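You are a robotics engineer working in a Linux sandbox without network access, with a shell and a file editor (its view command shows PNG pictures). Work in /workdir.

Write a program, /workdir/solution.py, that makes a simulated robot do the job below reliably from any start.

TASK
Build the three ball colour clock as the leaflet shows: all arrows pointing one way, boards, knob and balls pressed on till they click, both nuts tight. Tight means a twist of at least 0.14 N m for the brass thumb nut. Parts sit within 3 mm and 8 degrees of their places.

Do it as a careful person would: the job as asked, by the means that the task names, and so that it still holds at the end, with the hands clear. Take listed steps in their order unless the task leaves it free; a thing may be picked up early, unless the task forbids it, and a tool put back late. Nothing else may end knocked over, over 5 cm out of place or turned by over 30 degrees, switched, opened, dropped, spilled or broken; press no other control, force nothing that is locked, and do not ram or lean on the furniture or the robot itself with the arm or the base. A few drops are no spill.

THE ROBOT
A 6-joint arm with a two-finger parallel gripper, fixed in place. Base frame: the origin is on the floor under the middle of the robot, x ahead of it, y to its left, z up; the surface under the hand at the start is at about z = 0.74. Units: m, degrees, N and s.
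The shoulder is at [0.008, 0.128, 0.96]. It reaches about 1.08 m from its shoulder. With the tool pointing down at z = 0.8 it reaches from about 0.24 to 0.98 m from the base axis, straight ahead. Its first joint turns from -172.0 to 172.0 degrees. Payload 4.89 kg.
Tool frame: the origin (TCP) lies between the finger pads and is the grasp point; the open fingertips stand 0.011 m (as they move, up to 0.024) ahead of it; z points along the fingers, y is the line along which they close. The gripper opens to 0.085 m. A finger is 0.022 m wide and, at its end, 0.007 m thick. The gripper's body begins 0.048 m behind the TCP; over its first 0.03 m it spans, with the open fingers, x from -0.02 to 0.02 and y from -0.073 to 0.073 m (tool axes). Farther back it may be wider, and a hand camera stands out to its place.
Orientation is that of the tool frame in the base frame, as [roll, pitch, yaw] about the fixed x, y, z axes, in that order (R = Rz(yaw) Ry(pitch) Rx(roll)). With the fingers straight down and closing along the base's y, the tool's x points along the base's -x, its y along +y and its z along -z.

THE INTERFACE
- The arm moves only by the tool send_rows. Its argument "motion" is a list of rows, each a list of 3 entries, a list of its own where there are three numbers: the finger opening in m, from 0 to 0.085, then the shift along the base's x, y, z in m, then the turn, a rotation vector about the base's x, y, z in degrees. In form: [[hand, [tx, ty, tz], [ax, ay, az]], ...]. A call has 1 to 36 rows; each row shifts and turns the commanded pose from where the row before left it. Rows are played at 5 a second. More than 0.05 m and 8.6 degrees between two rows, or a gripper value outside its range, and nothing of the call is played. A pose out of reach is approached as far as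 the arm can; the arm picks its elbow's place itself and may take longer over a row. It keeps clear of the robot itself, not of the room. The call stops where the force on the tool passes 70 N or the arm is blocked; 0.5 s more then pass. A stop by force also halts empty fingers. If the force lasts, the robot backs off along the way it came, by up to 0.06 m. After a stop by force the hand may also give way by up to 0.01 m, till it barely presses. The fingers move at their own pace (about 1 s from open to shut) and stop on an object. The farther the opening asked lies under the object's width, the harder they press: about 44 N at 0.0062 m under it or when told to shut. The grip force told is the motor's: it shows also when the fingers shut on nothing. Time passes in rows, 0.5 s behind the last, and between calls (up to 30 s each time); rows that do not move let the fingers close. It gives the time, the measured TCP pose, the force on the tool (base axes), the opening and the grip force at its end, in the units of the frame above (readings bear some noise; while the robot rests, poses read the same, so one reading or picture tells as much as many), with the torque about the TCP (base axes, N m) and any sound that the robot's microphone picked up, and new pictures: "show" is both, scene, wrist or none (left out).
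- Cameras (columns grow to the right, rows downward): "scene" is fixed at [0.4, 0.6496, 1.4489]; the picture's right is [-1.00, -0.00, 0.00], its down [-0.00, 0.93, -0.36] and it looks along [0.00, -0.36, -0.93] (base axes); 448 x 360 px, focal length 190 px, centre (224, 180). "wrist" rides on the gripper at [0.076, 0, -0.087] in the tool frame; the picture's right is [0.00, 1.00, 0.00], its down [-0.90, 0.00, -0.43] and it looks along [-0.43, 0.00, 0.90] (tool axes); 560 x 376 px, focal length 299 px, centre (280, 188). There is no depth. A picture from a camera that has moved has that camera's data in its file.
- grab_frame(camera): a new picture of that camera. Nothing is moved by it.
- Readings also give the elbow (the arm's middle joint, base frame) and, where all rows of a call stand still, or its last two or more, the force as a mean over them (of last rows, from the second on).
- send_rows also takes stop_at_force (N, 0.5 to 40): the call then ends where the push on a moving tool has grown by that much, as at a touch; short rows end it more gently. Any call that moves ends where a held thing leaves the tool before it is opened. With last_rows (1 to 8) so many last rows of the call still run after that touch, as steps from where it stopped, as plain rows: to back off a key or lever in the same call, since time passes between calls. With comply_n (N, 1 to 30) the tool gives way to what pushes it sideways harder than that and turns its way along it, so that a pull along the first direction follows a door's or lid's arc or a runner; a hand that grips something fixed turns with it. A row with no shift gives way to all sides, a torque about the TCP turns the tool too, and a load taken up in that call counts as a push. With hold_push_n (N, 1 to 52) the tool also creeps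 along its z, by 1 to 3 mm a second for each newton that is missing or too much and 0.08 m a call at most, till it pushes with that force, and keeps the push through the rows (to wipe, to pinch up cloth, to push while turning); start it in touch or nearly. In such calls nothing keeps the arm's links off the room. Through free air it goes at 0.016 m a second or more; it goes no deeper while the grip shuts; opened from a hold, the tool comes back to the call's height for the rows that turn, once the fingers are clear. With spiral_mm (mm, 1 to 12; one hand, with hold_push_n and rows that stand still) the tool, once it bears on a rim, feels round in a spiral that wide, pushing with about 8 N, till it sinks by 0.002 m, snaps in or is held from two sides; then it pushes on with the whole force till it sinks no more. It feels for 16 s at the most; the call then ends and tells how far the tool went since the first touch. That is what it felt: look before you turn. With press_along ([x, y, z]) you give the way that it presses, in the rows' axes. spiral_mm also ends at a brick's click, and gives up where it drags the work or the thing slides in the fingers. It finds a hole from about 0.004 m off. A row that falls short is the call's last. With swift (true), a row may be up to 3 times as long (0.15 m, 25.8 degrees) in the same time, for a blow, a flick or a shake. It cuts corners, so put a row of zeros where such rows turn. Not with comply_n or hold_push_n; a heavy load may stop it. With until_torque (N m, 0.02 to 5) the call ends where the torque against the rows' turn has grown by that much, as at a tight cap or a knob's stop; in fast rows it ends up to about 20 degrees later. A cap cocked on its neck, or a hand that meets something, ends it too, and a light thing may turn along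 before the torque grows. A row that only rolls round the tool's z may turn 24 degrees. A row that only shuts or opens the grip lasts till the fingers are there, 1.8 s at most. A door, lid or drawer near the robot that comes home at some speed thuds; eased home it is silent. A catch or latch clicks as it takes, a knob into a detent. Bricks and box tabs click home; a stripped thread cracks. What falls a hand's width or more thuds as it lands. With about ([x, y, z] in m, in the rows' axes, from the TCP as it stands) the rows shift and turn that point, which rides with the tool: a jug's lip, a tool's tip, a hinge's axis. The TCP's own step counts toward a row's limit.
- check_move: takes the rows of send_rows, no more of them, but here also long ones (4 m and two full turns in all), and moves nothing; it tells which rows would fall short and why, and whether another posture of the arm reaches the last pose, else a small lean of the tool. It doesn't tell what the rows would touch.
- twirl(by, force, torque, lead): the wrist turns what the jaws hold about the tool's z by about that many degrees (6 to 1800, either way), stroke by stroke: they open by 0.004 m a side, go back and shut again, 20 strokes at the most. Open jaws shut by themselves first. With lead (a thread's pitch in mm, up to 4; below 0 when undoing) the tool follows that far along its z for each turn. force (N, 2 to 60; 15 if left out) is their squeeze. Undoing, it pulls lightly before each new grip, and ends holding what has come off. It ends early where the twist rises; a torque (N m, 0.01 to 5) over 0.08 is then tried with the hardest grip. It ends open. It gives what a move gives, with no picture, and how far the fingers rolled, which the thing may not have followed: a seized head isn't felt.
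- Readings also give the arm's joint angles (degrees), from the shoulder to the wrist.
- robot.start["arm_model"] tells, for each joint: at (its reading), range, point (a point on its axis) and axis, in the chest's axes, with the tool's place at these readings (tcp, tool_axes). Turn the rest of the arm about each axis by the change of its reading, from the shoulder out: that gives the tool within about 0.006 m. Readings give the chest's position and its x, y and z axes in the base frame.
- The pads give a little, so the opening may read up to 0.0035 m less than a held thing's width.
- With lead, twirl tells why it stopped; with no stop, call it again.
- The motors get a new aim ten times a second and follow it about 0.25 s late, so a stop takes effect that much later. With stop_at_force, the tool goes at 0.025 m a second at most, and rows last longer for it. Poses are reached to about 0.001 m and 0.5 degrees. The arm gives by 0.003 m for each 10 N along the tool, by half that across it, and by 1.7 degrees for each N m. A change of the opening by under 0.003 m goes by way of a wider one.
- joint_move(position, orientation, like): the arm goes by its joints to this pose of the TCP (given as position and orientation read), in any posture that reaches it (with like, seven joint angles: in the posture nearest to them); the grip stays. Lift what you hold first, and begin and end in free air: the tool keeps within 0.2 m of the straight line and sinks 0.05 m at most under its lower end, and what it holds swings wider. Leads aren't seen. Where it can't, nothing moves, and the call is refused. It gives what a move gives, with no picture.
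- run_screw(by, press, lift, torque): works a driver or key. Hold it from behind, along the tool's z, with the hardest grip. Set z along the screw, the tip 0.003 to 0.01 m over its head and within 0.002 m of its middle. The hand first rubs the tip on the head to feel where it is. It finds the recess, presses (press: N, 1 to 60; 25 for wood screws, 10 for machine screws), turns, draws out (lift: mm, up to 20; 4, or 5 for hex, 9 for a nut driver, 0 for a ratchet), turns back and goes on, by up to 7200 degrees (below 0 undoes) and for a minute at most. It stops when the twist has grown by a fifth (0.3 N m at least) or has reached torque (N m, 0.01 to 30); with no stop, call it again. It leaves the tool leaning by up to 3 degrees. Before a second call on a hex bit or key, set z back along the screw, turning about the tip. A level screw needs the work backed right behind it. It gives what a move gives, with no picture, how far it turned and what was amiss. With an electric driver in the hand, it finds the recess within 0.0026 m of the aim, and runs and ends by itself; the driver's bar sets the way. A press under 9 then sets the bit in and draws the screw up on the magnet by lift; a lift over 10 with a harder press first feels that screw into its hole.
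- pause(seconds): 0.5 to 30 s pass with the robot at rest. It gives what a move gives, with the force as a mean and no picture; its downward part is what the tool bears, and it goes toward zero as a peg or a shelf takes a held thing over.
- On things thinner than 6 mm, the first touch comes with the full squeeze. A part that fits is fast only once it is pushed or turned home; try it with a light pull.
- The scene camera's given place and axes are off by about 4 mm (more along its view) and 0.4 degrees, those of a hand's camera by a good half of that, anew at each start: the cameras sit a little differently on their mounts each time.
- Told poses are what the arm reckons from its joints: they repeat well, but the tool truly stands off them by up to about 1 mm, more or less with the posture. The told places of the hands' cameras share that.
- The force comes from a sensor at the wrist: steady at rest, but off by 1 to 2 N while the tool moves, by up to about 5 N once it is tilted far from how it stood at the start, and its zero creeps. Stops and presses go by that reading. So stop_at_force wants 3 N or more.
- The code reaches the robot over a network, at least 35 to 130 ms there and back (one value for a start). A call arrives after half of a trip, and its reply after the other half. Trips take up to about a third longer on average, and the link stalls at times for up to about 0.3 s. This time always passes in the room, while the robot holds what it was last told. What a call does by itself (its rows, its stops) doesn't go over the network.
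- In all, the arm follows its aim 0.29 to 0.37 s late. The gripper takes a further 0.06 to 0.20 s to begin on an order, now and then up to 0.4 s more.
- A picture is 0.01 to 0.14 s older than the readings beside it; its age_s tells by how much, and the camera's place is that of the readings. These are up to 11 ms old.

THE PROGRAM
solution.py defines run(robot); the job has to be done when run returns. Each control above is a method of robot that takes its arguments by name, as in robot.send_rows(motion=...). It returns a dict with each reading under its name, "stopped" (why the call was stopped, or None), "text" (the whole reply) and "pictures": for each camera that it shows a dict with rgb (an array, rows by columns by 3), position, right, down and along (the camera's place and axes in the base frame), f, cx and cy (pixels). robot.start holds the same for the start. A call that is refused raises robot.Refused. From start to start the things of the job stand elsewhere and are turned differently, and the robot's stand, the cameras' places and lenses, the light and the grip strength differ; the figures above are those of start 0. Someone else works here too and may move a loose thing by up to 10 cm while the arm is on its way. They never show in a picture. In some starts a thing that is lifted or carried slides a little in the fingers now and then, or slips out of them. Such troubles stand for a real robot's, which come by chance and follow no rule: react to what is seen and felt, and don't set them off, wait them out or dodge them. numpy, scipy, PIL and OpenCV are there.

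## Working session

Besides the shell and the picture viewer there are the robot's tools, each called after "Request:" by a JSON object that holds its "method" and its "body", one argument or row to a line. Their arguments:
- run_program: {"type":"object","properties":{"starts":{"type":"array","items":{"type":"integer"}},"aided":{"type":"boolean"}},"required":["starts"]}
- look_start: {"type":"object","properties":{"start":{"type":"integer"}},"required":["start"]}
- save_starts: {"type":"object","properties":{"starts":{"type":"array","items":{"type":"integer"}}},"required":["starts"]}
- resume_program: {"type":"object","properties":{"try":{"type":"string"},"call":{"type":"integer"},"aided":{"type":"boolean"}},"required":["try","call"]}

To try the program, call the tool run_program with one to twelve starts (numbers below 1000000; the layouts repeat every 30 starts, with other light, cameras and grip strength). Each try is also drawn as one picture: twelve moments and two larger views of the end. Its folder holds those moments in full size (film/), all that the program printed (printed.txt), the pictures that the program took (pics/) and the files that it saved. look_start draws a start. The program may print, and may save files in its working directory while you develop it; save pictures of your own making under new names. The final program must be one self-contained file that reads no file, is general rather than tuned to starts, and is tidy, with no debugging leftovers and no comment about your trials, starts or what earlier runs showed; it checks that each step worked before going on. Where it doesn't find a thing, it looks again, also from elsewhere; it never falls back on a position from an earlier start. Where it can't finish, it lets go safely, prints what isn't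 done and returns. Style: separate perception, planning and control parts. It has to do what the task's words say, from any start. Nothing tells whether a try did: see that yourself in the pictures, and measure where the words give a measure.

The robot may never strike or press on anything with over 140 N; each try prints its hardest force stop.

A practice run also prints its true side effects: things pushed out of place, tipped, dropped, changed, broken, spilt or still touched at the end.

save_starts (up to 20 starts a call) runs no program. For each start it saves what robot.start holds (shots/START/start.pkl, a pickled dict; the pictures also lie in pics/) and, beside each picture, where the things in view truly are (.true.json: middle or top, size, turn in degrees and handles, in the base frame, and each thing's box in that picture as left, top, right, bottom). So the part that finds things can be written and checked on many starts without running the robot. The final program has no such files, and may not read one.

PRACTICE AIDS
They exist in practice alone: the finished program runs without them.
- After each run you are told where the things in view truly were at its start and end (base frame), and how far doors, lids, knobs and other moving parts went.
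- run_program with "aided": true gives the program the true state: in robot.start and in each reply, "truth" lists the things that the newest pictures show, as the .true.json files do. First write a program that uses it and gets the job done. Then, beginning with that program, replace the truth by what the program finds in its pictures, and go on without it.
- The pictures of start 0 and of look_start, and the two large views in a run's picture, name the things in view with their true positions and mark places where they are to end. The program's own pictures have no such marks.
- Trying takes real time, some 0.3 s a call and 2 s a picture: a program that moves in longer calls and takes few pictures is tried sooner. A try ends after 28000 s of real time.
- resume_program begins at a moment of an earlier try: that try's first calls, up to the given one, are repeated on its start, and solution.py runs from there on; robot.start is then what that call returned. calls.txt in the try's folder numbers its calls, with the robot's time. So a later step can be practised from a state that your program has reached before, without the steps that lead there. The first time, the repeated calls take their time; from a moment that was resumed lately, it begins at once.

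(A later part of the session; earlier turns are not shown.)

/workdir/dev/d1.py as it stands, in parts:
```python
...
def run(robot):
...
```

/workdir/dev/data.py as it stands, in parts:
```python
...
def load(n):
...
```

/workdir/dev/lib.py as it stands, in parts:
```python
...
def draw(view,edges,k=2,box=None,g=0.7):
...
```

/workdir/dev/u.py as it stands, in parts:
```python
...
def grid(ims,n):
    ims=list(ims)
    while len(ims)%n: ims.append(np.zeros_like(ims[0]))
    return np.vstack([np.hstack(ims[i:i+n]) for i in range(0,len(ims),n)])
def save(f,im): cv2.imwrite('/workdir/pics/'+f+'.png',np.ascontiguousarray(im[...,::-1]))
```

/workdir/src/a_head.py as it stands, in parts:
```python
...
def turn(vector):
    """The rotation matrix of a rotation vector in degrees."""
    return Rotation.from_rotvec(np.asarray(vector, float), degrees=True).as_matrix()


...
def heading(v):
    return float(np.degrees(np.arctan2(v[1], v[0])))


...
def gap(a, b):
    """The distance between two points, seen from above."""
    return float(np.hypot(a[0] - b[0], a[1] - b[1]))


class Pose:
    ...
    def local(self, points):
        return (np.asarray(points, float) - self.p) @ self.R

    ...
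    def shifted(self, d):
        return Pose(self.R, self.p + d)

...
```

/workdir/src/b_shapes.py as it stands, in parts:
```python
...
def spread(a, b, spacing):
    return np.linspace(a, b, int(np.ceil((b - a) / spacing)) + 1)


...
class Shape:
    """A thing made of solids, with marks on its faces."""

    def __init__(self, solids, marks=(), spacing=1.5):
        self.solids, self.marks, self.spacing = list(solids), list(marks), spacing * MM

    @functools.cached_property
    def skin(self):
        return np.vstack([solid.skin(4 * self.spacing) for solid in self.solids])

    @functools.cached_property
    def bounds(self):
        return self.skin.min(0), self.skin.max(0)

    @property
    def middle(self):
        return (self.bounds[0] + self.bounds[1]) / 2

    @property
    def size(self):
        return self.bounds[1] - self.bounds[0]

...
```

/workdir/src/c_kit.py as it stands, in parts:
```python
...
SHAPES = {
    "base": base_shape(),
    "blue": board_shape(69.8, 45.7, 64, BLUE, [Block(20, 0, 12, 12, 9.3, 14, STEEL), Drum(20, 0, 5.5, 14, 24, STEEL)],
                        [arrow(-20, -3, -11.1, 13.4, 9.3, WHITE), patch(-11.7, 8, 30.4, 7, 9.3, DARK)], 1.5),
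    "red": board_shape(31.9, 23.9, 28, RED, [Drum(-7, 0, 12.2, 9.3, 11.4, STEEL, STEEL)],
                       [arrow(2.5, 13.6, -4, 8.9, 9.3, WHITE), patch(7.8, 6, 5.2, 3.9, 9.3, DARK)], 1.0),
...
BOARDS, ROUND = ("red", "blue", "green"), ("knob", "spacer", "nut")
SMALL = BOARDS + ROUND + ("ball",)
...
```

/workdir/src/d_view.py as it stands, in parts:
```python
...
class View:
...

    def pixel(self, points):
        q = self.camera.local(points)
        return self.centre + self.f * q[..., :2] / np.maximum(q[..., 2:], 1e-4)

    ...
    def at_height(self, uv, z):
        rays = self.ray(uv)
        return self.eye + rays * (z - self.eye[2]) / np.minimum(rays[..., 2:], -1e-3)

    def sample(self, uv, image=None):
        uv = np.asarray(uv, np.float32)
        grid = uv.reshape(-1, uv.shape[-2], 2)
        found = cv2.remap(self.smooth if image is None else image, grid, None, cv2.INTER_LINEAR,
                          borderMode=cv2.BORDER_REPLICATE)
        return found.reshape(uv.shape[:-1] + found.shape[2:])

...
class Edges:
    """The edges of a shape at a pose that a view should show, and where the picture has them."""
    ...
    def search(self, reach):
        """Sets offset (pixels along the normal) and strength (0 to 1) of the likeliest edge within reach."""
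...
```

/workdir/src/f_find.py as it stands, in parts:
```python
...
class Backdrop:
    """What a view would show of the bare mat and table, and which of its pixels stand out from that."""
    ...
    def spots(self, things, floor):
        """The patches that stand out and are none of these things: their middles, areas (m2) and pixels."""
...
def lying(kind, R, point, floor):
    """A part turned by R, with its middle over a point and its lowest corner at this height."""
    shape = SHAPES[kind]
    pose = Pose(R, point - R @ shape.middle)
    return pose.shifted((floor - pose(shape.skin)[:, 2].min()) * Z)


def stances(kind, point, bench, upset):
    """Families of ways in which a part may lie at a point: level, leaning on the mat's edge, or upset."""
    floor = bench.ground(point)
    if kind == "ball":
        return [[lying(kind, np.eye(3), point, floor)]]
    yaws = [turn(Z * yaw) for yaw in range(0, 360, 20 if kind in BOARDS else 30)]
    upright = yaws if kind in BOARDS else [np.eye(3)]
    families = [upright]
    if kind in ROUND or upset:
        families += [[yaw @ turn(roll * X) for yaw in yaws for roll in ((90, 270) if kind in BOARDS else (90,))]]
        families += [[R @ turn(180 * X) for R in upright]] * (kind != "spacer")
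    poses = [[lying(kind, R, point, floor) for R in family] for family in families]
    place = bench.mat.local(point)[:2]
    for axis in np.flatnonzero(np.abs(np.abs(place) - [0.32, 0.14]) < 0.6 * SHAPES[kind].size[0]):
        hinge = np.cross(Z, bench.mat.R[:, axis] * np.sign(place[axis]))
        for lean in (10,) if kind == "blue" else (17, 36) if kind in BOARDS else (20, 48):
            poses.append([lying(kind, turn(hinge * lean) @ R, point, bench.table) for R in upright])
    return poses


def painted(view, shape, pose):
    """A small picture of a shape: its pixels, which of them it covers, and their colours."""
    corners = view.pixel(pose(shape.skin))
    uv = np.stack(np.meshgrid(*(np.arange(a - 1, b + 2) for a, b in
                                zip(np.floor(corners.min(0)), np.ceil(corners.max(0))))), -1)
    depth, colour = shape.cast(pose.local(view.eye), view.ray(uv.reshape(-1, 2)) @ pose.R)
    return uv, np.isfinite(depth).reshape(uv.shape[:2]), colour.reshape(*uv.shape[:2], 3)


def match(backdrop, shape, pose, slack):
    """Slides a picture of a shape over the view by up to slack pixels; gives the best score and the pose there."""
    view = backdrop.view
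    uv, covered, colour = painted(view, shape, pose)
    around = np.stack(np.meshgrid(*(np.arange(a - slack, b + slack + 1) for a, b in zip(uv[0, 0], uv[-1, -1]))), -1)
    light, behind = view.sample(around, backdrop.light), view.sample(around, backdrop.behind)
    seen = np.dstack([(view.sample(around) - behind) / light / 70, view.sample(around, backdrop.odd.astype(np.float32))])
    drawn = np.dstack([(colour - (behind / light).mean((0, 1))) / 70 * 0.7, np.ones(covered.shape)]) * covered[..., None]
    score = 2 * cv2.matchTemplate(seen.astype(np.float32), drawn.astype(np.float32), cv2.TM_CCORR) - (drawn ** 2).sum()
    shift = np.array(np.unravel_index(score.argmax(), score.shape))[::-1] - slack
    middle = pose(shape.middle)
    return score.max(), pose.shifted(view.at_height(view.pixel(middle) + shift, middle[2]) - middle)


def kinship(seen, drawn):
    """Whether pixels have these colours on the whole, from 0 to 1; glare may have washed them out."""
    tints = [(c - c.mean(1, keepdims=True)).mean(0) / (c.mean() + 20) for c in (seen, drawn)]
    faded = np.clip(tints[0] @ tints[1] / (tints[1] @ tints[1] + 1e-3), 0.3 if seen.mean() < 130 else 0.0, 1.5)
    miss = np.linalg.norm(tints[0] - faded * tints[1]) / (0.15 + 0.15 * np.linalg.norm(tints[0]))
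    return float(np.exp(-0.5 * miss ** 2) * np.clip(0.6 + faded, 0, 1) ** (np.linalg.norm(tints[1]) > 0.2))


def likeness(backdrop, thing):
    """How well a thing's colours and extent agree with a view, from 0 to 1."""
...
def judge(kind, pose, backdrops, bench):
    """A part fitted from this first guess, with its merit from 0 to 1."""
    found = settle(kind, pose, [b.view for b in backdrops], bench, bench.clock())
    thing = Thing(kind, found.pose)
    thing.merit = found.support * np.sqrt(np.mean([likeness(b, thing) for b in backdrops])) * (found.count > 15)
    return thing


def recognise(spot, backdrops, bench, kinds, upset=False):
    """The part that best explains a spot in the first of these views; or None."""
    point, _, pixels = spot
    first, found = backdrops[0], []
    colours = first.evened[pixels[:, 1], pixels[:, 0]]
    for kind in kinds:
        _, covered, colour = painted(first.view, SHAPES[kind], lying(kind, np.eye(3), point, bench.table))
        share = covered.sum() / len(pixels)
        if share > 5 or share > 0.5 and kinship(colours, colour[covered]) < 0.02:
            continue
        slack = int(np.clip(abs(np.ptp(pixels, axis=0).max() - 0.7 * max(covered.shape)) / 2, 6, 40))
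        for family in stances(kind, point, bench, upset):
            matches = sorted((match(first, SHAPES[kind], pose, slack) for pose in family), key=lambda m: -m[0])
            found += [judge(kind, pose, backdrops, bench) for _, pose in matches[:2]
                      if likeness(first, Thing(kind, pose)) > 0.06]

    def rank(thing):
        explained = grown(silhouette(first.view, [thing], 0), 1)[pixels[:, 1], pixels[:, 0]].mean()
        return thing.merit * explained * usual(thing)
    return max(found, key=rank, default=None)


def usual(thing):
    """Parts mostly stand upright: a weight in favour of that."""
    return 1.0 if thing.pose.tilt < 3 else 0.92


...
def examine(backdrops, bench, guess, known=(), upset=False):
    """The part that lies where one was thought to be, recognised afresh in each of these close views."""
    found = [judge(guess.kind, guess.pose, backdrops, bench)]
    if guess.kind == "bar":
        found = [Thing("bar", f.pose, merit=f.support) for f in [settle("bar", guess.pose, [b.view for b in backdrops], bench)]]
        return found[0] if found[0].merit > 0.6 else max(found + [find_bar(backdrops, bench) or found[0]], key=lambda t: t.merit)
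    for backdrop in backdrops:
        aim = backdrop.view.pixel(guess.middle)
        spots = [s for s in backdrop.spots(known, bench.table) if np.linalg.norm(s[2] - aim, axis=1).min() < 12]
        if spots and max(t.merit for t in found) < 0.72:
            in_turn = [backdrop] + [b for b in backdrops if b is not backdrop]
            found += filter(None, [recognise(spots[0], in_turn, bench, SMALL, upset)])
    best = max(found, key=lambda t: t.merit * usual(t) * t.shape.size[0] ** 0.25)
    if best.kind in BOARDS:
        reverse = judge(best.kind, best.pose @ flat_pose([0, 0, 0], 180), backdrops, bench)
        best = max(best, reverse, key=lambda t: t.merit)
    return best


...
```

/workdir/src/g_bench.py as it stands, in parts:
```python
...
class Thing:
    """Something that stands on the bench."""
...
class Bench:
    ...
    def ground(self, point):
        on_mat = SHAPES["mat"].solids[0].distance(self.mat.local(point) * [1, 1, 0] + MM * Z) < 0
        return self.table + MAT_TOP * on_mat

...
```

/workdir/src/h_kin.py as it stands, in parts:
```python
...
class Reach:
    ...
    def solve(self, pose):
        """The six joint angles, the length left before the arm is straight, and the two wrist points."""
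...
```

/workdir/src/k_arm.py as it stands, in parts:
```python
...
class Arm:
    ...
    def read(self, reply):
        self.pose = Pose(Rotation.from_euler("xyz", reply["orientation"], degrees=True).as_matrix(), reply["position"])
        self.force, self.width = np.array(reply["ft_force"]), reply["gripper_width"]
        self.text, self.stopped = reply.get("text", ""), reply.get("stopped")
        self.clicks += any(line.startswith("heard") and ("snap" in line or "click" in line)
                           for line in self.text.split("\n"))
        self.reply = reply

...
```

View /workdir/pics/a.png

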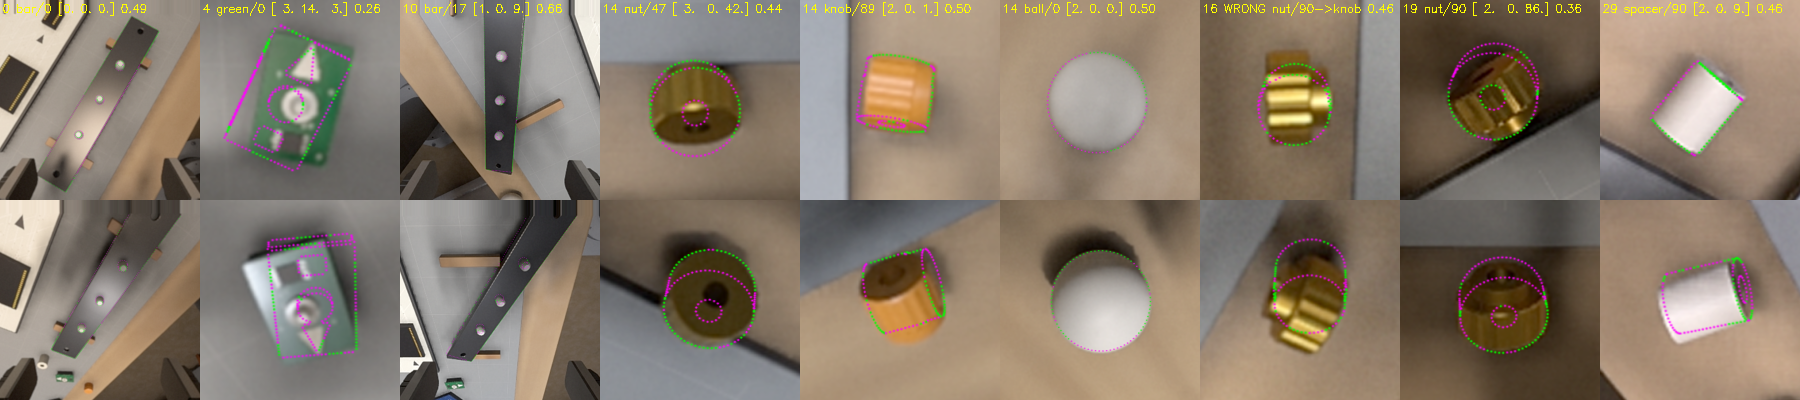

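```bash
cd /workdir && python3 - <<'E'
import re
s=open('src/f_find.py').read()
old=s[s.index('def match(backdrop'):s.index('def kinship')]
new='''def slide(backdrop, shape, pose, slack):
    """Slides a picture of a shape over a view by up to slack pixels; gives the best score and the ray to it there."""
    view = backdrop.view
    uv, covered, colour = painted(view, shape, pose)
    around = np.stack(np.meshgrid(*(np.arange(a - slack, b + slack + 1) for a, b in zip(uv[0, 0], uv[-1, -1]))), -1)
    light, behind = view.sample(around, backdrop.light), view.sample(around, backdrop.behind)
    odd = view.sample(around, backdrop.odd.astype(np.float32))
    seen = np.dstack([(view.sample(around) - behind) / light / 70, odd])
    drawn = np.dstack([(colour - (behind / light).mean((0, 1))) / 100, np.ones(covered.shape)]) * covered[..., None]
    score = 2 * cv2.matchTemplate(seen.astype(np.float32), drawn.astype(np.float32), cv2.TM_CCORR) - (drawn ** 2).sum()
    shift = np.array(np.unravel_index(score.argmax(), score.shape))[::-1] - slack
    return score.max(), view.ray(view.pixel(pose(shape.middle)) + shift)


def match(backdrops, shape, pose, slack):
    """Moves a shape, without turning it, to where these views show it best; gives the score and the pose."""
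    middle, total = pose(shape.middle), 0.0
    H, g = 0.3 * np.outer(Z, Z), np.zeros(3)
    for backdrop in backdrops:
        score, ray = slide(backdrop, shape, pose, slack)
        across = np.eye(3) - np.outer(ray, ray)
        H, g, total = H + across, g + across @ (backdrop.view.eye - middle), total + score
    return total, pose.shifted(np.linalg.solve(H, g))


'''
s=s.replace(old,new)
s=s.replace('''def recognise(spot, backdrops, bench, kinds, upset=False):
    """The part that best explains a spot in the first of these views; or None."""''','''def recognise(spot, backdrops, bench, kinds, upset=False, thorough=False):
    """The part that best explains a spot in the first of these views; or None."""''')
s=s.replace('''            matches = sorted((match(first, SHAPES[kind], pose, slack) for pose in family), key=lambda m: -m[0])
            found += [judge(kind, pose, backdrops, bench) for _, pose in matches[:2]
''','''            matches = [match(backdrops if thorough else [first], SHAPES[kind], pose, slack) for pose in family]
            found += [judge(kind, pose, backdrops, bench)
                      for _, pose in sorted(matches, key=lambda m: -m[0])[:4 if thorough else 2]
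''')
s=s.replace("recognise(spots[0], in_turn, bench, SMALL, upset)","recognise(spots[0], in_turn, bench, SMALL, upset, True)")
open('src/f_find.py','w').write(s)
E
cat dev/t2.py; export OMP_NUM_THREADS=1 OPENBLAS_NUM_THREADS=1; rm -f pics/a.png; cd dev; time python3 t3.py 4 14 16 19 29 9
```

```text
from data import *
import multiprocessing as mp
cv2.setNumThreads(1)
KINDS=('blue','ball','red','green','nut','knob','spacer')
def err(th,t):
    k=th.kind; e=gap(th.middle,t['centre'])*1000
    ty=abs(wrap(th.pose.yaw-t['yaw'])) if k in BOARDS else abs(wrap(2*(th.pose.yaw-t['yaw'])))/2 if k=='bar' else 0
    tt=0 if k=='ball' else abs(th.pose.tilt-t['tilt']) if k!='spacer' else abs(abs(90-th.pose.tilt)-abs(90-t['tilt']))
    return e,ty,tt
def one(n):
    d=load(n); t0=time.time(); B=[Backdrop(v,d.bench) for v in d.survey]
    bar=find_bar(B,d.bench); K=[bar] if bar else []; F=K+find_parts(B,d.bench,KINDS,K); out=[]; used=set(); ms=[]
    for k,t in d.parts:
        c=[f for f in F if gap(f.middle,t['centre'])<0.015]
        if not c: out.append(f'MISS {k} {t["tilt"]}'); continue
        f=c[0]; used.add(id(f)); e=err(f,t); ms.append(f.merit)
        if f.kind!=k: out.append(f'WRONG {k}/{t["tilt"]}->{f.kind} {f.merit:.2f}')
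        elif e[0]>3.5 or e[1]>8 or e[2]>8: out.append(f'{k}/{t["tilt"]} {np.round(e)} {f.merit:.2f}')
    out+=[f'FALSE {f.kind} {f.merit:.2f} {d.mat.local(f.middle)[:2].round(2)}' for f in F if id(f) not in used]
    return f'{n} t={time.time()-t0:.0f} min={np.sort(ms)[:3].round(2)} {out}'
if __name__=='__main__':
    with mp.Pool(2) as p:
        for r in p.imap(one,[int(a) for a in sys.argv[1:]] or LAY): print(r,flush=True)
4 t=73 []
14 t=94 ['nut/47 [ 2.  0. 42.] 0.44']
16 t=99 ['WRONG nut/90->knob 0.45']
19 t=68 [('hole', 97, None)]
29 t=54 ['spacer/90 [1. 0. 0.] 0.48', ('hole', 127, 130)]
9 t=52 []
blue 6 merit [0.74 0.75 0.76] err med [0.6 0.3 0.1]
ball 18 merit [0.5  0.65 0.7 ] err med [0.8 0.  0. ]
red 6 merit [0.75 0.78 0.83] err med [0.4 0.1 0. ]
green 17 merit [0.57 0.66 0.7 ] err med [0.8 0.3 1.2]
nut 12 merit [0.44 0.59 0.74] err med [0.6 0.  0. ]
knob 6 merit [0.52 0.76 0.77] err med [0.6 0.  0. ]
spacer 12 merit [0.48 0.67 0.71] err med [0.7 0.  0. ]
bar 6 merit [0.63 0.63 0.7 ] err med [0.4 0.3 0.4]
real	3m48.408s
user	7m21.516s
sys	0m1.614s
```

```bash
cd /workdir/dev && cat > t5.py <<'E'
from t2 import *
ims=[]
for n,k,tl in((14,'nut',47),(16,'nut',90),(19,'nut',90)):
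    d=load(n)
    for tag in dict.fromkeys(v.tag for v in d.views if v.tag.startswith(k)):
        V=[v for v in d.views if v.tag==tag]; aim=V[0].at_height(V[0].centre+[0,-0.17*299],0.755)
        c=[t for kk,t in V[0].truth if kk==k and gap(t['centre'],aim)<0.02]
        if not c or abs(c[0]['tilt']-tl)>3: continue
        t=c[0]; print(t); B=[Backdrop(v,d.bench) for v in V]; F=[]
        for fam in stances(k,np.array(t['centre']),d.bench,False):
            for pose in fam:
                sc,p=match(B,SHAPES[k],pose,8); th=judge(k,p,B,d.bench); F.append((th.merit,sc,th,pose))
                print(round(pose.tilt),round(heading(pose.R[:,2])),'->',round(sc),round(th.pose.tilt),round(heading(th.pose.R[:,2])),round(th.merit,2),[round(likeness(b,th),2) for b in B],((th.middle-t['centre'])*1000).round(1))
        for f in (max(F,key=lambda f:f[0]),max(F,key=lambda f:f[1])):
          ims.append(np.vstack([cv2.resize(draw(v,[Edges(v,f[2].shape,f[2].pose).search(1.5)],5,(v.pixel(np.array(t['centre'])),35)),(300,300),interpolation=cv2.INTER_AREA) for v in V]))
save('a',grid(ims,6))
E
export OMP_NUM_THREADS=1 OPENBLAS_NUM_THREADS=1; rm -f ../pics/a.png; python3 t5.py
```

```text
{'name': 'brass thumb nut', 'centre': [0.544, 0.31, 0.75], 'size': [0.022, 0.022, 0.014], 'yaw': -29.0, 'tilt': 47, 'foot_top_z': [0.735, 0.765]}
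0 0 -> 7944 5 -8 0.44 [np.float32(0.94), np.float32(0.95)] [-2.5  0.  -1.5]
90 -90 -> 8428 90 -88 0.36 [np.float32(0.96), np.float32(0.96)] [-2.3  2.5  0.1]
90 -60 -> 8078 90 -67 0.31 [np.float32(0.96), np.float32(0.96)] [-3.   2.4  0.1]
90 -30 -> 7684 82 -34 0.31 [np.float32(0.94), np.float32(0.98)] [-4.5  1.6 -2.8]
90 0 -> 8230 90 2 0.27 [np.float32(0.95), np.float32(0.98)] [-5.  -0.3  0.1]
90 30 -> 8629 90 31 0.29 [np.float32(0.94), np.float32(0.97)] [-4.6 -1.6  0.1]
90 60 -> 8679 83 57 0.31 [np.float32(0.95), np.float32(0.97)] [-3.2 -1.4 -0.9]
90 90 -> 8603 90 87 0.33 [np.float32(0.95), np.float32(0.98)] [-2.3 -2.3  0.2]
90 120 -> 8154 90 114 0.29 [np.float32(0.95), np.float32(0.97)] [-1.1 -1.9  0.1]
90 150 -> 7675 90 153 0.24 [np.float32(0.94), np.float32(0.97)] [ 0.2 -0.5  0.1]
90 180 -> 7968 90 179 0.27 [np.float32(0.95), np.float32(0.97)] [ 0.2 -0.1  0.1]
90 -150 -> 8647 98 -146 0.32 [np.float32(0.94), np.float32(0.98)] [-1.3  1.  -2. ]
90 -120 -> 8718 99 -128 0.37 [np.float32(0.96), np.float32(0.98)] [-1.2  1.3 -1.8]
180 -90 -> 8065 171 -139 0.32 [np.float32(0.95), np.float32(0.96)] [-2.6  0.2 -1.2]
20 -135 -> 8353 38 -134 0.59 [np.float32(0.94), np.float32(0.96)] [-1.3  0.9 -3.2]
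48 -135 -> 8374 49 -129 0.81 [np.float32(0.96), np.float32(0.95)] [-1.1  0.9 -0.5]
{'name': 'brass thumb nut', 'centre': [0.454, 0.25, 0.751], 'size': [0.022, 0.022, 0.014], 'yaw': 137.0, 'tilt': 90, 'foot_top_z': [0.737, 0.764]}
0 0 -> 2691 8 166 0.3 [np.float32(0.73), np.float32(0.85)] [ 5.6 -0.4 -3.3]
90 -90 -> 1406 90 -95 0.3 [np.float32(0.93), np.float32(0.96)] [-0.1  0.3 -6.7]
90 -60 -> 1306 90 -58 0.26 [np.float32(0.72), np.float32(0.86)] [ 5.6 -0.3 -0.8]
90 -30 -> 1539 91 -29 0.31 [np.float32(0.77), np.float32(0.83)] [ 4.  -0.2 -3.6]
90 0 -> 1647 90 -4 0.26 [np.float32(0.71), np.float32(0.85)] [ 4.6 -1.2 -0.8]
90 30 -> 1605 90 26 0.24 [np.float32(0.78), np.float32(0.85)] [ 3.   0.1 -3.7]
90 60 -> 1734 95 62 0.33 [np.float32(0.89), np.float32(0.95)] [ 0.5  0.2 -6.9]
90 90 -> 1537 93 92 0.29 [np.float32(0.85), np.float32(0.86)] [ 1.9  0.7 -4.2]
90 120 -> 1212 88 121 0.3 [np.float32(0.82), np.float32(0.82)] [ 1.9  1.8 -6.4]
90 150 -> 1168 96 144 0.3 [np.float32(0.76), np.float32(0.87)] [ 5.6 -1.5 -0.7]
90 180 -> 1412 90 178 0.27 [np.float32(0.73), np.float32(0.87)] [ 6.6 -0.8 -0.8]
90 -150 -> 1612 90 -162 0.24 [np.float32(0.77), np.float32(0.89)] [ 5.3  0.1 -0.8]
90 -120 -> 1651 84 -119 0.38 [np.float32(0.95), np.float32(0.97)] [ 1.4  0.  -5.3]
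180 -90 -> 2657 180 -110 0.29 [np.float32(0.77), np.float32(0.83)] [ 4.8 -0.4 -4.1]
{'name': 'brass thumb nut', 'centre': [0.778, 0.249, 0.751], 'size': [0.022, 0.022, 0.014], 'yaw': -132.0, 'tilt': 90, 'foot_top_z': [0.737, 0.764]}
0 0 -> 5515 2 1 0.35 [np.float32(0.93), np.float32(0.92)] [ 2.  -1.2 -3.8]
90 -90 -> 4787 90 -88 0.29 [np.float32(0.92), np.float32(0.95)] [ 2.3 -0.  -0.9]
90 -60 -> 4645 94 -63 0.36 [np.float32(0.91), np.float32(0.94)] [ 2.7 -0.5 -4.3]
90 -30 -> 4580 90 -40 0.53 [np.float32(0.97), np.float32(0.95)] [ 0.6 -0.2 -0.8]
90 0 -> 4418 91 2 0.3 [np.float32(0.92), np.float32(0.94)] [ 3.7  0.4 -4.8]
90 30 -> 4370 92 36 0.28 [np.float32(0.85), np.float32(0.93)] [ 4.5 -0.2 -6.3]
90 60 -> 4148 93 56 0.25 [np.float32(0.95), np.float32(0.85)] [ 0.3 -1.  -6. ]
90 90 -> 4491 90 94 0.22 [np.float32(0.97), np.float32(0.86)] [-0.7 -1.2 -1. ]
90 120 -> 4442 87 129 0.42 [np.float32(0.97), np.float32(0.94)] [ 2.6 -2.1  0.1]
90 150 -> 4549 90 142 0.26 [np.float32(0.92), np.float32(0.82)] [-0.6  1.7 -0.9]
90 180 -> 4513 90 -178 0.23 [np.float32(0.93), np.float32(0.9)] [ 5.2  1.  -6.9]
90 -150 -> 3872 90 -156 0.22 [np.float32(0.95), np.float32(0.87)] [-0.5  0.6 -0.9]
90 -120 -> 4444 90 -110 0.26 [np.float32(0.93), np.float32(0.94)] [ 2.2 -0.6 -0.9]
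180 -90 -> 5312 177 146 0.35 [np.float32(0.92), np.float32(0.92)] [ 2.2 -1.3 -0. ]
```

View /workdir/pics/a.png

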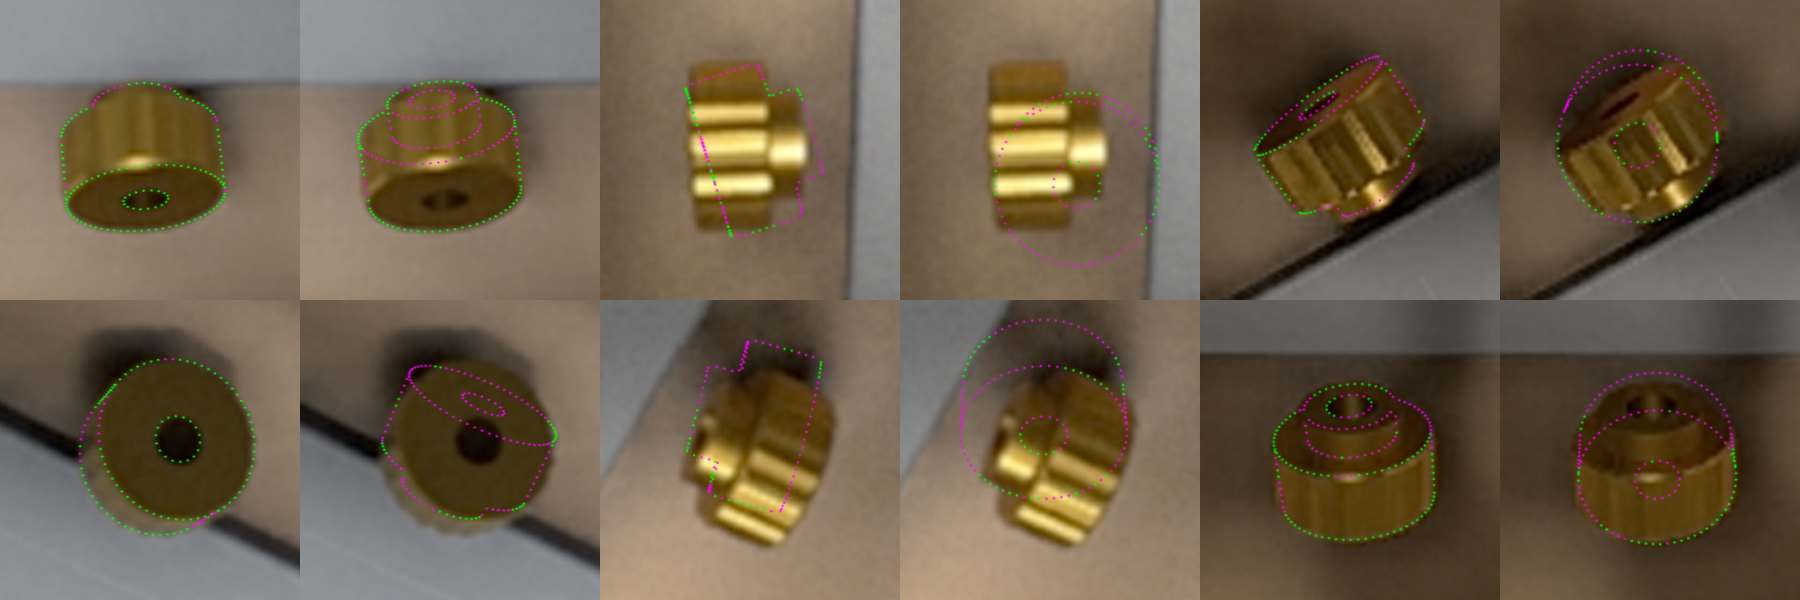

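```bash
cd /workdir && cp src/f_find.py dev/f_find_old.py && python3 - <<'E'
s=open('src/f_find.py').read()
old=s[s.index('def slide(backdrop'):s.index('def kinship')]
new='''def sweep(shape, pose, views, slack):
    """Slides a shape level by up to slack, to where the pictures' edges run as its own; gives a score and the pose."""
    middle, score, count = pose(shape.middle), 0.0, 0
    step = max(1.3 * min(np.linalg.norm(view.eye - middle) / view.f for view in views), slack / 14)
    shifts = np.array([[x, y, 0] for x in spread(-slack, slack, step) for y in spread(-slack, slack, step)])
    for view in views:
        edges = Edges(view, shape, pose)
        if len(edges.uv):
            moves = view.pixel(middle + shifts) - view.pixel(middle)
            u, v = edges.normal.T
            grain = view.sample(edges.uv + moves[:, None], view.grain)
            score, count = score + grain[..., 0] @ (u * u - v * v) + grain[..., 1] @ (2 * u * v), count + len(u)
    return (score.max() / count, pose.shifted(shifts[score.argmax()])) if count else (0.0, pose)


'''
s=s.replace(old,new)
old=s[s.index('def recognise('):s.index('    def rank(thing)')]
new='''def recognise(spot, backdrops, bench, kinds, upset=False):
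    """The part that best explains a spot in the first of these views; or None."""
    point, area, pixels = spot
    first, views, found = backdrops[0], [b.view for b in backdrops], []
    colours = first.evened[pixels[:, 1], pixels[:, 0]]
    extent = np.ptp(first.view.at_height(pixels, point[2]), axis=0).max()
    for kind in kinds:
        shape = SHAPES[kind]
        _, covered, colour = painted(first.view, shape, lying(kind, np.eye(3), point, bench.table))
        share = covered.sum() / len(pixels)
        if share > 5 or share > 0.5 and kinship(colours, colour[covered]) < 0.02:
            continue
        slack = np.clip(abs(extent - shape.size[0]) / 2, 0.007, 0.03)
        matches = [sweep(shape, pose, views, slack) for pose in stances(kind, point, bench, upset)]
        matches.sort(key=lambda m: -m[0] * usual(m[1]))
        likely = (pose for _, pose in matches[:8] if likeness(first, Thing(kind, pose)) > 0.06)
        found += [judge(kind, pose, backdrops, bench) for pose in itertools.islice(likely, 4)]

'''
s=s.replace(old,new)
s=s.replace('''def usual(thing):
    """Parts mostly stand upright: a weight in favour of that."""
    return 1.0 if thing.pose.tilt < 3 else 0.92''','''def usual(pose):
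    """Parts mostly stand upright: a weight in favour of that."""
    return 1.0 if pose.tilt < 3 else 0.92''').replace('usual(thing)','usual(thing.pose)').replace('usual(t)','usual(t.pose)')
s=s.replace("SMALL, upset, True)","SMALL, upset)").replace("for t in found) < 0.72","for t in found) < 0.66")
old=s[s.index('def stances('):s.index('def painted(')]
new='''def stances(kind, point, bench, upset):
    """The ways in which a part may lie at a point: level, leaning on the mat's edge, or upset."""
    floor = bench.ground(point)
    if kind == "ball":
        return [lying(kind, np.eye(3), point, floor)]
    yaws = [turn(Z * yaw) for yaw in range(0, 360, 8 if kind == "blue" else 12 if kind in BOARDS else 15)]
    upright = yaws if kind in BOARDS else [np.eye(3)]
    turns = list(upright)
    if kind in ROUND or upset:
        turns += [yaw @ turn(roll * X) for yaw in yaws for roll in ((90, 270) if kind in BOARDS else (90,))]
        turns += [R @ turn(180 * X) for R in upright] * (kind != "spacer")
    poses = [lying(kind, R, point, floor) for R in turns]
    place = bench.mat.local(point)[:2]
    for axis in np.flatnonzero(np.abs(np.abs(place) - [0.32, 0.14]) < 0.5 * SHAPES[kind].size[0] + 0.008):
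        hinge = np.cross(Z, bench.mat.R[:, axis] * np.sign(place[axis]))
        for lean in (10,) if kind == "blue" else (17, 34) if kind in BOARDS else (17, 32, 48):
            poses += [lying(kind, turn(hinge * lean) @ R, point, bench.table) for R in upright]
        if floor > bench.table and kind in ROUND:
            poses += [lying(kind, R, point, bench.table) for R in turns]
    return poses


'''
s=s.replace(old,new)
open('src/f_find.py','w').write(s)
s=open('src/d_view.py').read()
s=s.replace('''    def pixel(self, points):''','''    @functools.cached_property
    def grain(self):
        """Which way the edges run at each pixel (as a vector at twice the angle), 1 long at a sharp edge."""
        dv, du = np.gradient(np.log(self.smooth + 25), axis=(0, 1))
        terms = np.dstack([(du * du - dv * dv).sum(2), 2 * (du * dv).sum(2), (du * du + dv * dv).sum(2)])
        return cv2.GaussianBlur(terms[..., :2] / (terms[..., 2:] + 0.07 ** 2), (0, 0), 0.5)

    def pixel(self, points):''')
open('src/d_view.py','w').write(s)
E
export OMP_NUM_THREADS=1 OPENBLAS_NUM_THREADS=1; rm -f pics/a.png; cd dev; time python3 t3.py 4 14 16 19 29 9; time python3 t2.py
```

```text
4 t=79 []
14 t=86 ['nut/47 [ 3.  0. 42.] 0.44', 'ball/0 [2. 0. 0.] 0.50']
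16 t=66 []
19 t=67 [('hole', 97, None)]
29 t=50 [('hole', 127, 130)]
9 t=52 []
blue 6 merit [0.74 0.75 0.76] err med [0.6 0.3 0.1]
ball 18 merit [0.5  0.65 0.7 ] err med [0.8 0.  0. ]
red 6 merit [0.75 0.78 0.83] err med [0.4 0.2 0. ]
green 17 merit [0.65 0.66 0.7 ] err med [0.7 0.2 1.1]
nut 12 merit [0.44 0.66 0.74] err med [0.7 0.  0. ]
knob 6 merit [0.76 0.76 0.77] err med [0.6 0.  0. ]
spacer 12 merit [0.54 0.67 0.71] err med [0.7 0.  0.1]
bar 6 merit [0.63 0.63 0.7 ] err med [0.4 0.3 0.4]
0 t=95 min=[0.45 0.5  0.54] ['WRONG green/0->spacer 0.54', 'FALSE spacer 0.35 [-0.31  0.13]', 'FALSE spacer 0.59 [-0.39 -0.01]']
15 t=59 min=[0.31 0.54 0.59] ['blue/0 [14.  1.  0.] 0.31', 'FALSE spacer 0.46 [-0.16 -0.01]', 'FALSE spacer 0.33 [-0.14 -0.04]']
1 t=57 min=[0.5  0.55 0.58] []
2 t=44 min=[0.51 0.58 0.63] []
3 t=55 min=[0.54 0.58 0.6 ] ['MISS spacer 0']
4 t=54 min=[0.54 0.58 0.61] ['FALSE knob 0.37 [ 0.19 -0.15]']
7 t=61 min=[0.58 0.6  0.61] []
9 t=55 min=[0.55 0.59 0.59] ['nut/90 [ 3.  0. 72.] 0.60']
10 t=77 min=[0.56 0.59 0.63] ['WRONG green/0->spacer 0.56', 'FALSE spacer 0.41 [-0.2   0.01]', 'FALSE spacer 0.38 [-0.05 -0.05]', 'FALSE spacer 0.33 [-0.04 -0.05]']
14 t=63 min=[0.43 0.54 0.57] []
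Still running in the background as job /tmp/bash_jobs.1000/d8da715ed349 (pid 3910).
real	3m27.955s
user	6m40.047s
sys	0m1.520s
```

```bash
cd /workdir/dev; sleep 100; cat /tmp/bash_jobs.1000/d8da715ed349/stdout | tail -4; export OMP_NUM_THREADS=1 OPENBLAS_NUM_THREADS=1; cat > p.py <<'E'
import cProfile,pstats,t3,t2,sys
cProfile.run('print(t3.one(9)[0]); print(t2.one(9))','/tmp/prof'); pstats.Stats('/tmp/prof').sort_stats('cumtime').print_stats(32)
E
python3 p.py | cut -c1-150 | grep -v '^$' | head -45
```

```text
16 t=61 min=[0.41 0.64 0.66] ['nut/90 [ 2.  0. 52.] 0.77', 'WRONG spacer/0->knob 0.41']
19 t=69 min=[0.63 0.63 0.68] ['WRONG nut/90->knob 0.63']
22 t=56 min=[0.58 0.59 0.61] ['nut/90 [ 1.  0. 54.] 0.61']
29 t=57 min=[0.51 0.58 0.64] ['bar/13 [1. 1. 8.] 0.70']
9 t=60 []
9 t=59 min=[0.55 0.59 0.59] ['nut/90 [ 3.  0. 72.] 0.60']
Wed Dec 23 13:09:09 2026    /tmp/prof
         26588787 function calls (26571646 primitive calls) in 121.892 seconds
   Ordered by: cumulative time
   List reduced from 525 to 32 due to restriction <32>
   ncalls  tottime  percall  cumtime  percall filename:lineno(function)
        1    0.000    0.000  121.892  121.892 {built-in method builtins.exec}
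        1    0.006    0.006  121.892  121.892 <string>:1(<module>)
       21    0.098    0.005  105.877    5.042 /workdir/src/f_find.py:259(recognise)
     4670   19.095    0.004   65.052    0.014 /workdir/src/f_find.py:201(sweep)
        1    0.009    0.009   61.495   61.495 /workdir/dev/t3.py:2(one)
        1    0.003    0.003   60.390   60.390 /workdir/dev/t2.py:10(one)
    17988    3.358    0.000   56.875    0.003 /workdir/src/d_view.py:70(__init__)
        1    0.002    0.002   54.454   54.454 /workdir/src/f_find.py:304(find_parts)
       14    0.004    0.000   53.865    3.847 /workdir/src/f_find.py:324(examine)
      439    0.019    0.000   40.334    0.092 /workdir/src/f_find.py:251(judge)
      811    0.725    0.001   39.772    0.049 /workdir/src/e_fit.py:26(fit)
      440    0.033    0.000   38.018    0.086 /workdir/src/f_find.py:235(settle)
    45050    4.121    0.000   28.108    0.001 /workdir/src/b_shapes.py:187(cast)
    17988    0.404    0.000   17.463    0.001 /workdir/src/b_shapes.py:183(edges)
    37881    0.332    0.000   14.804    0.000 /workdir/src/d_view.py:43(sample)
  1035282   13.212    0.000   13.212    0.000 {method 'reduce' of 'numpy.ufunc' objects}
    96765    5.757    0.000   12.238    0.000 /workdir/src/b_shapes.py:43(hit)
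    37881   11.797    0.000   11.797    0.000 {remap}
    25320    1.251    0.000   11.155    0.000 /workdir/src/b_shapes.py:68(edges)
     7352    0.182    0.000    8.236    0.001 /workdir/src/b_shapes.py:210(cast)
    14704    0.060    0.000    7.938    0.001 /workdir/src/b_shapes.py:211(<genexpr>)
   383365    2.107    0.000    6.651    0.000 /workdir/src/a_head.py:20(unit)
     7794    0.927    0.000    5.919    0.001 /workdir/src/d_view.py:106(search)
    67503    4.971    0.000    5.834    0.000 /workdir/src/b_shapes.py:78(hit)
   115395    1.745    0.000    5.829    0.000 /workdir/src/b_shapes.py:3(stroke)
       34    1.056    0.031    5.786    0.170 /workdir/src/f_find.py:109(__init__)
   102483    3.179    0.000    5.493    0.000 /workdir/src/b_shapes.py:136(covers)
     7722    1.114    0.000    4.698    0.001 /workdir/src/d_view.py:96(slopes)
    31460    0.273    0.000    4.200    0.000 /workdir/src/b_shapes.py:131(edges)
        1    0.001    0.001    3.944    3.944 /workdir/src/f_find.py:288(find_bar)
```

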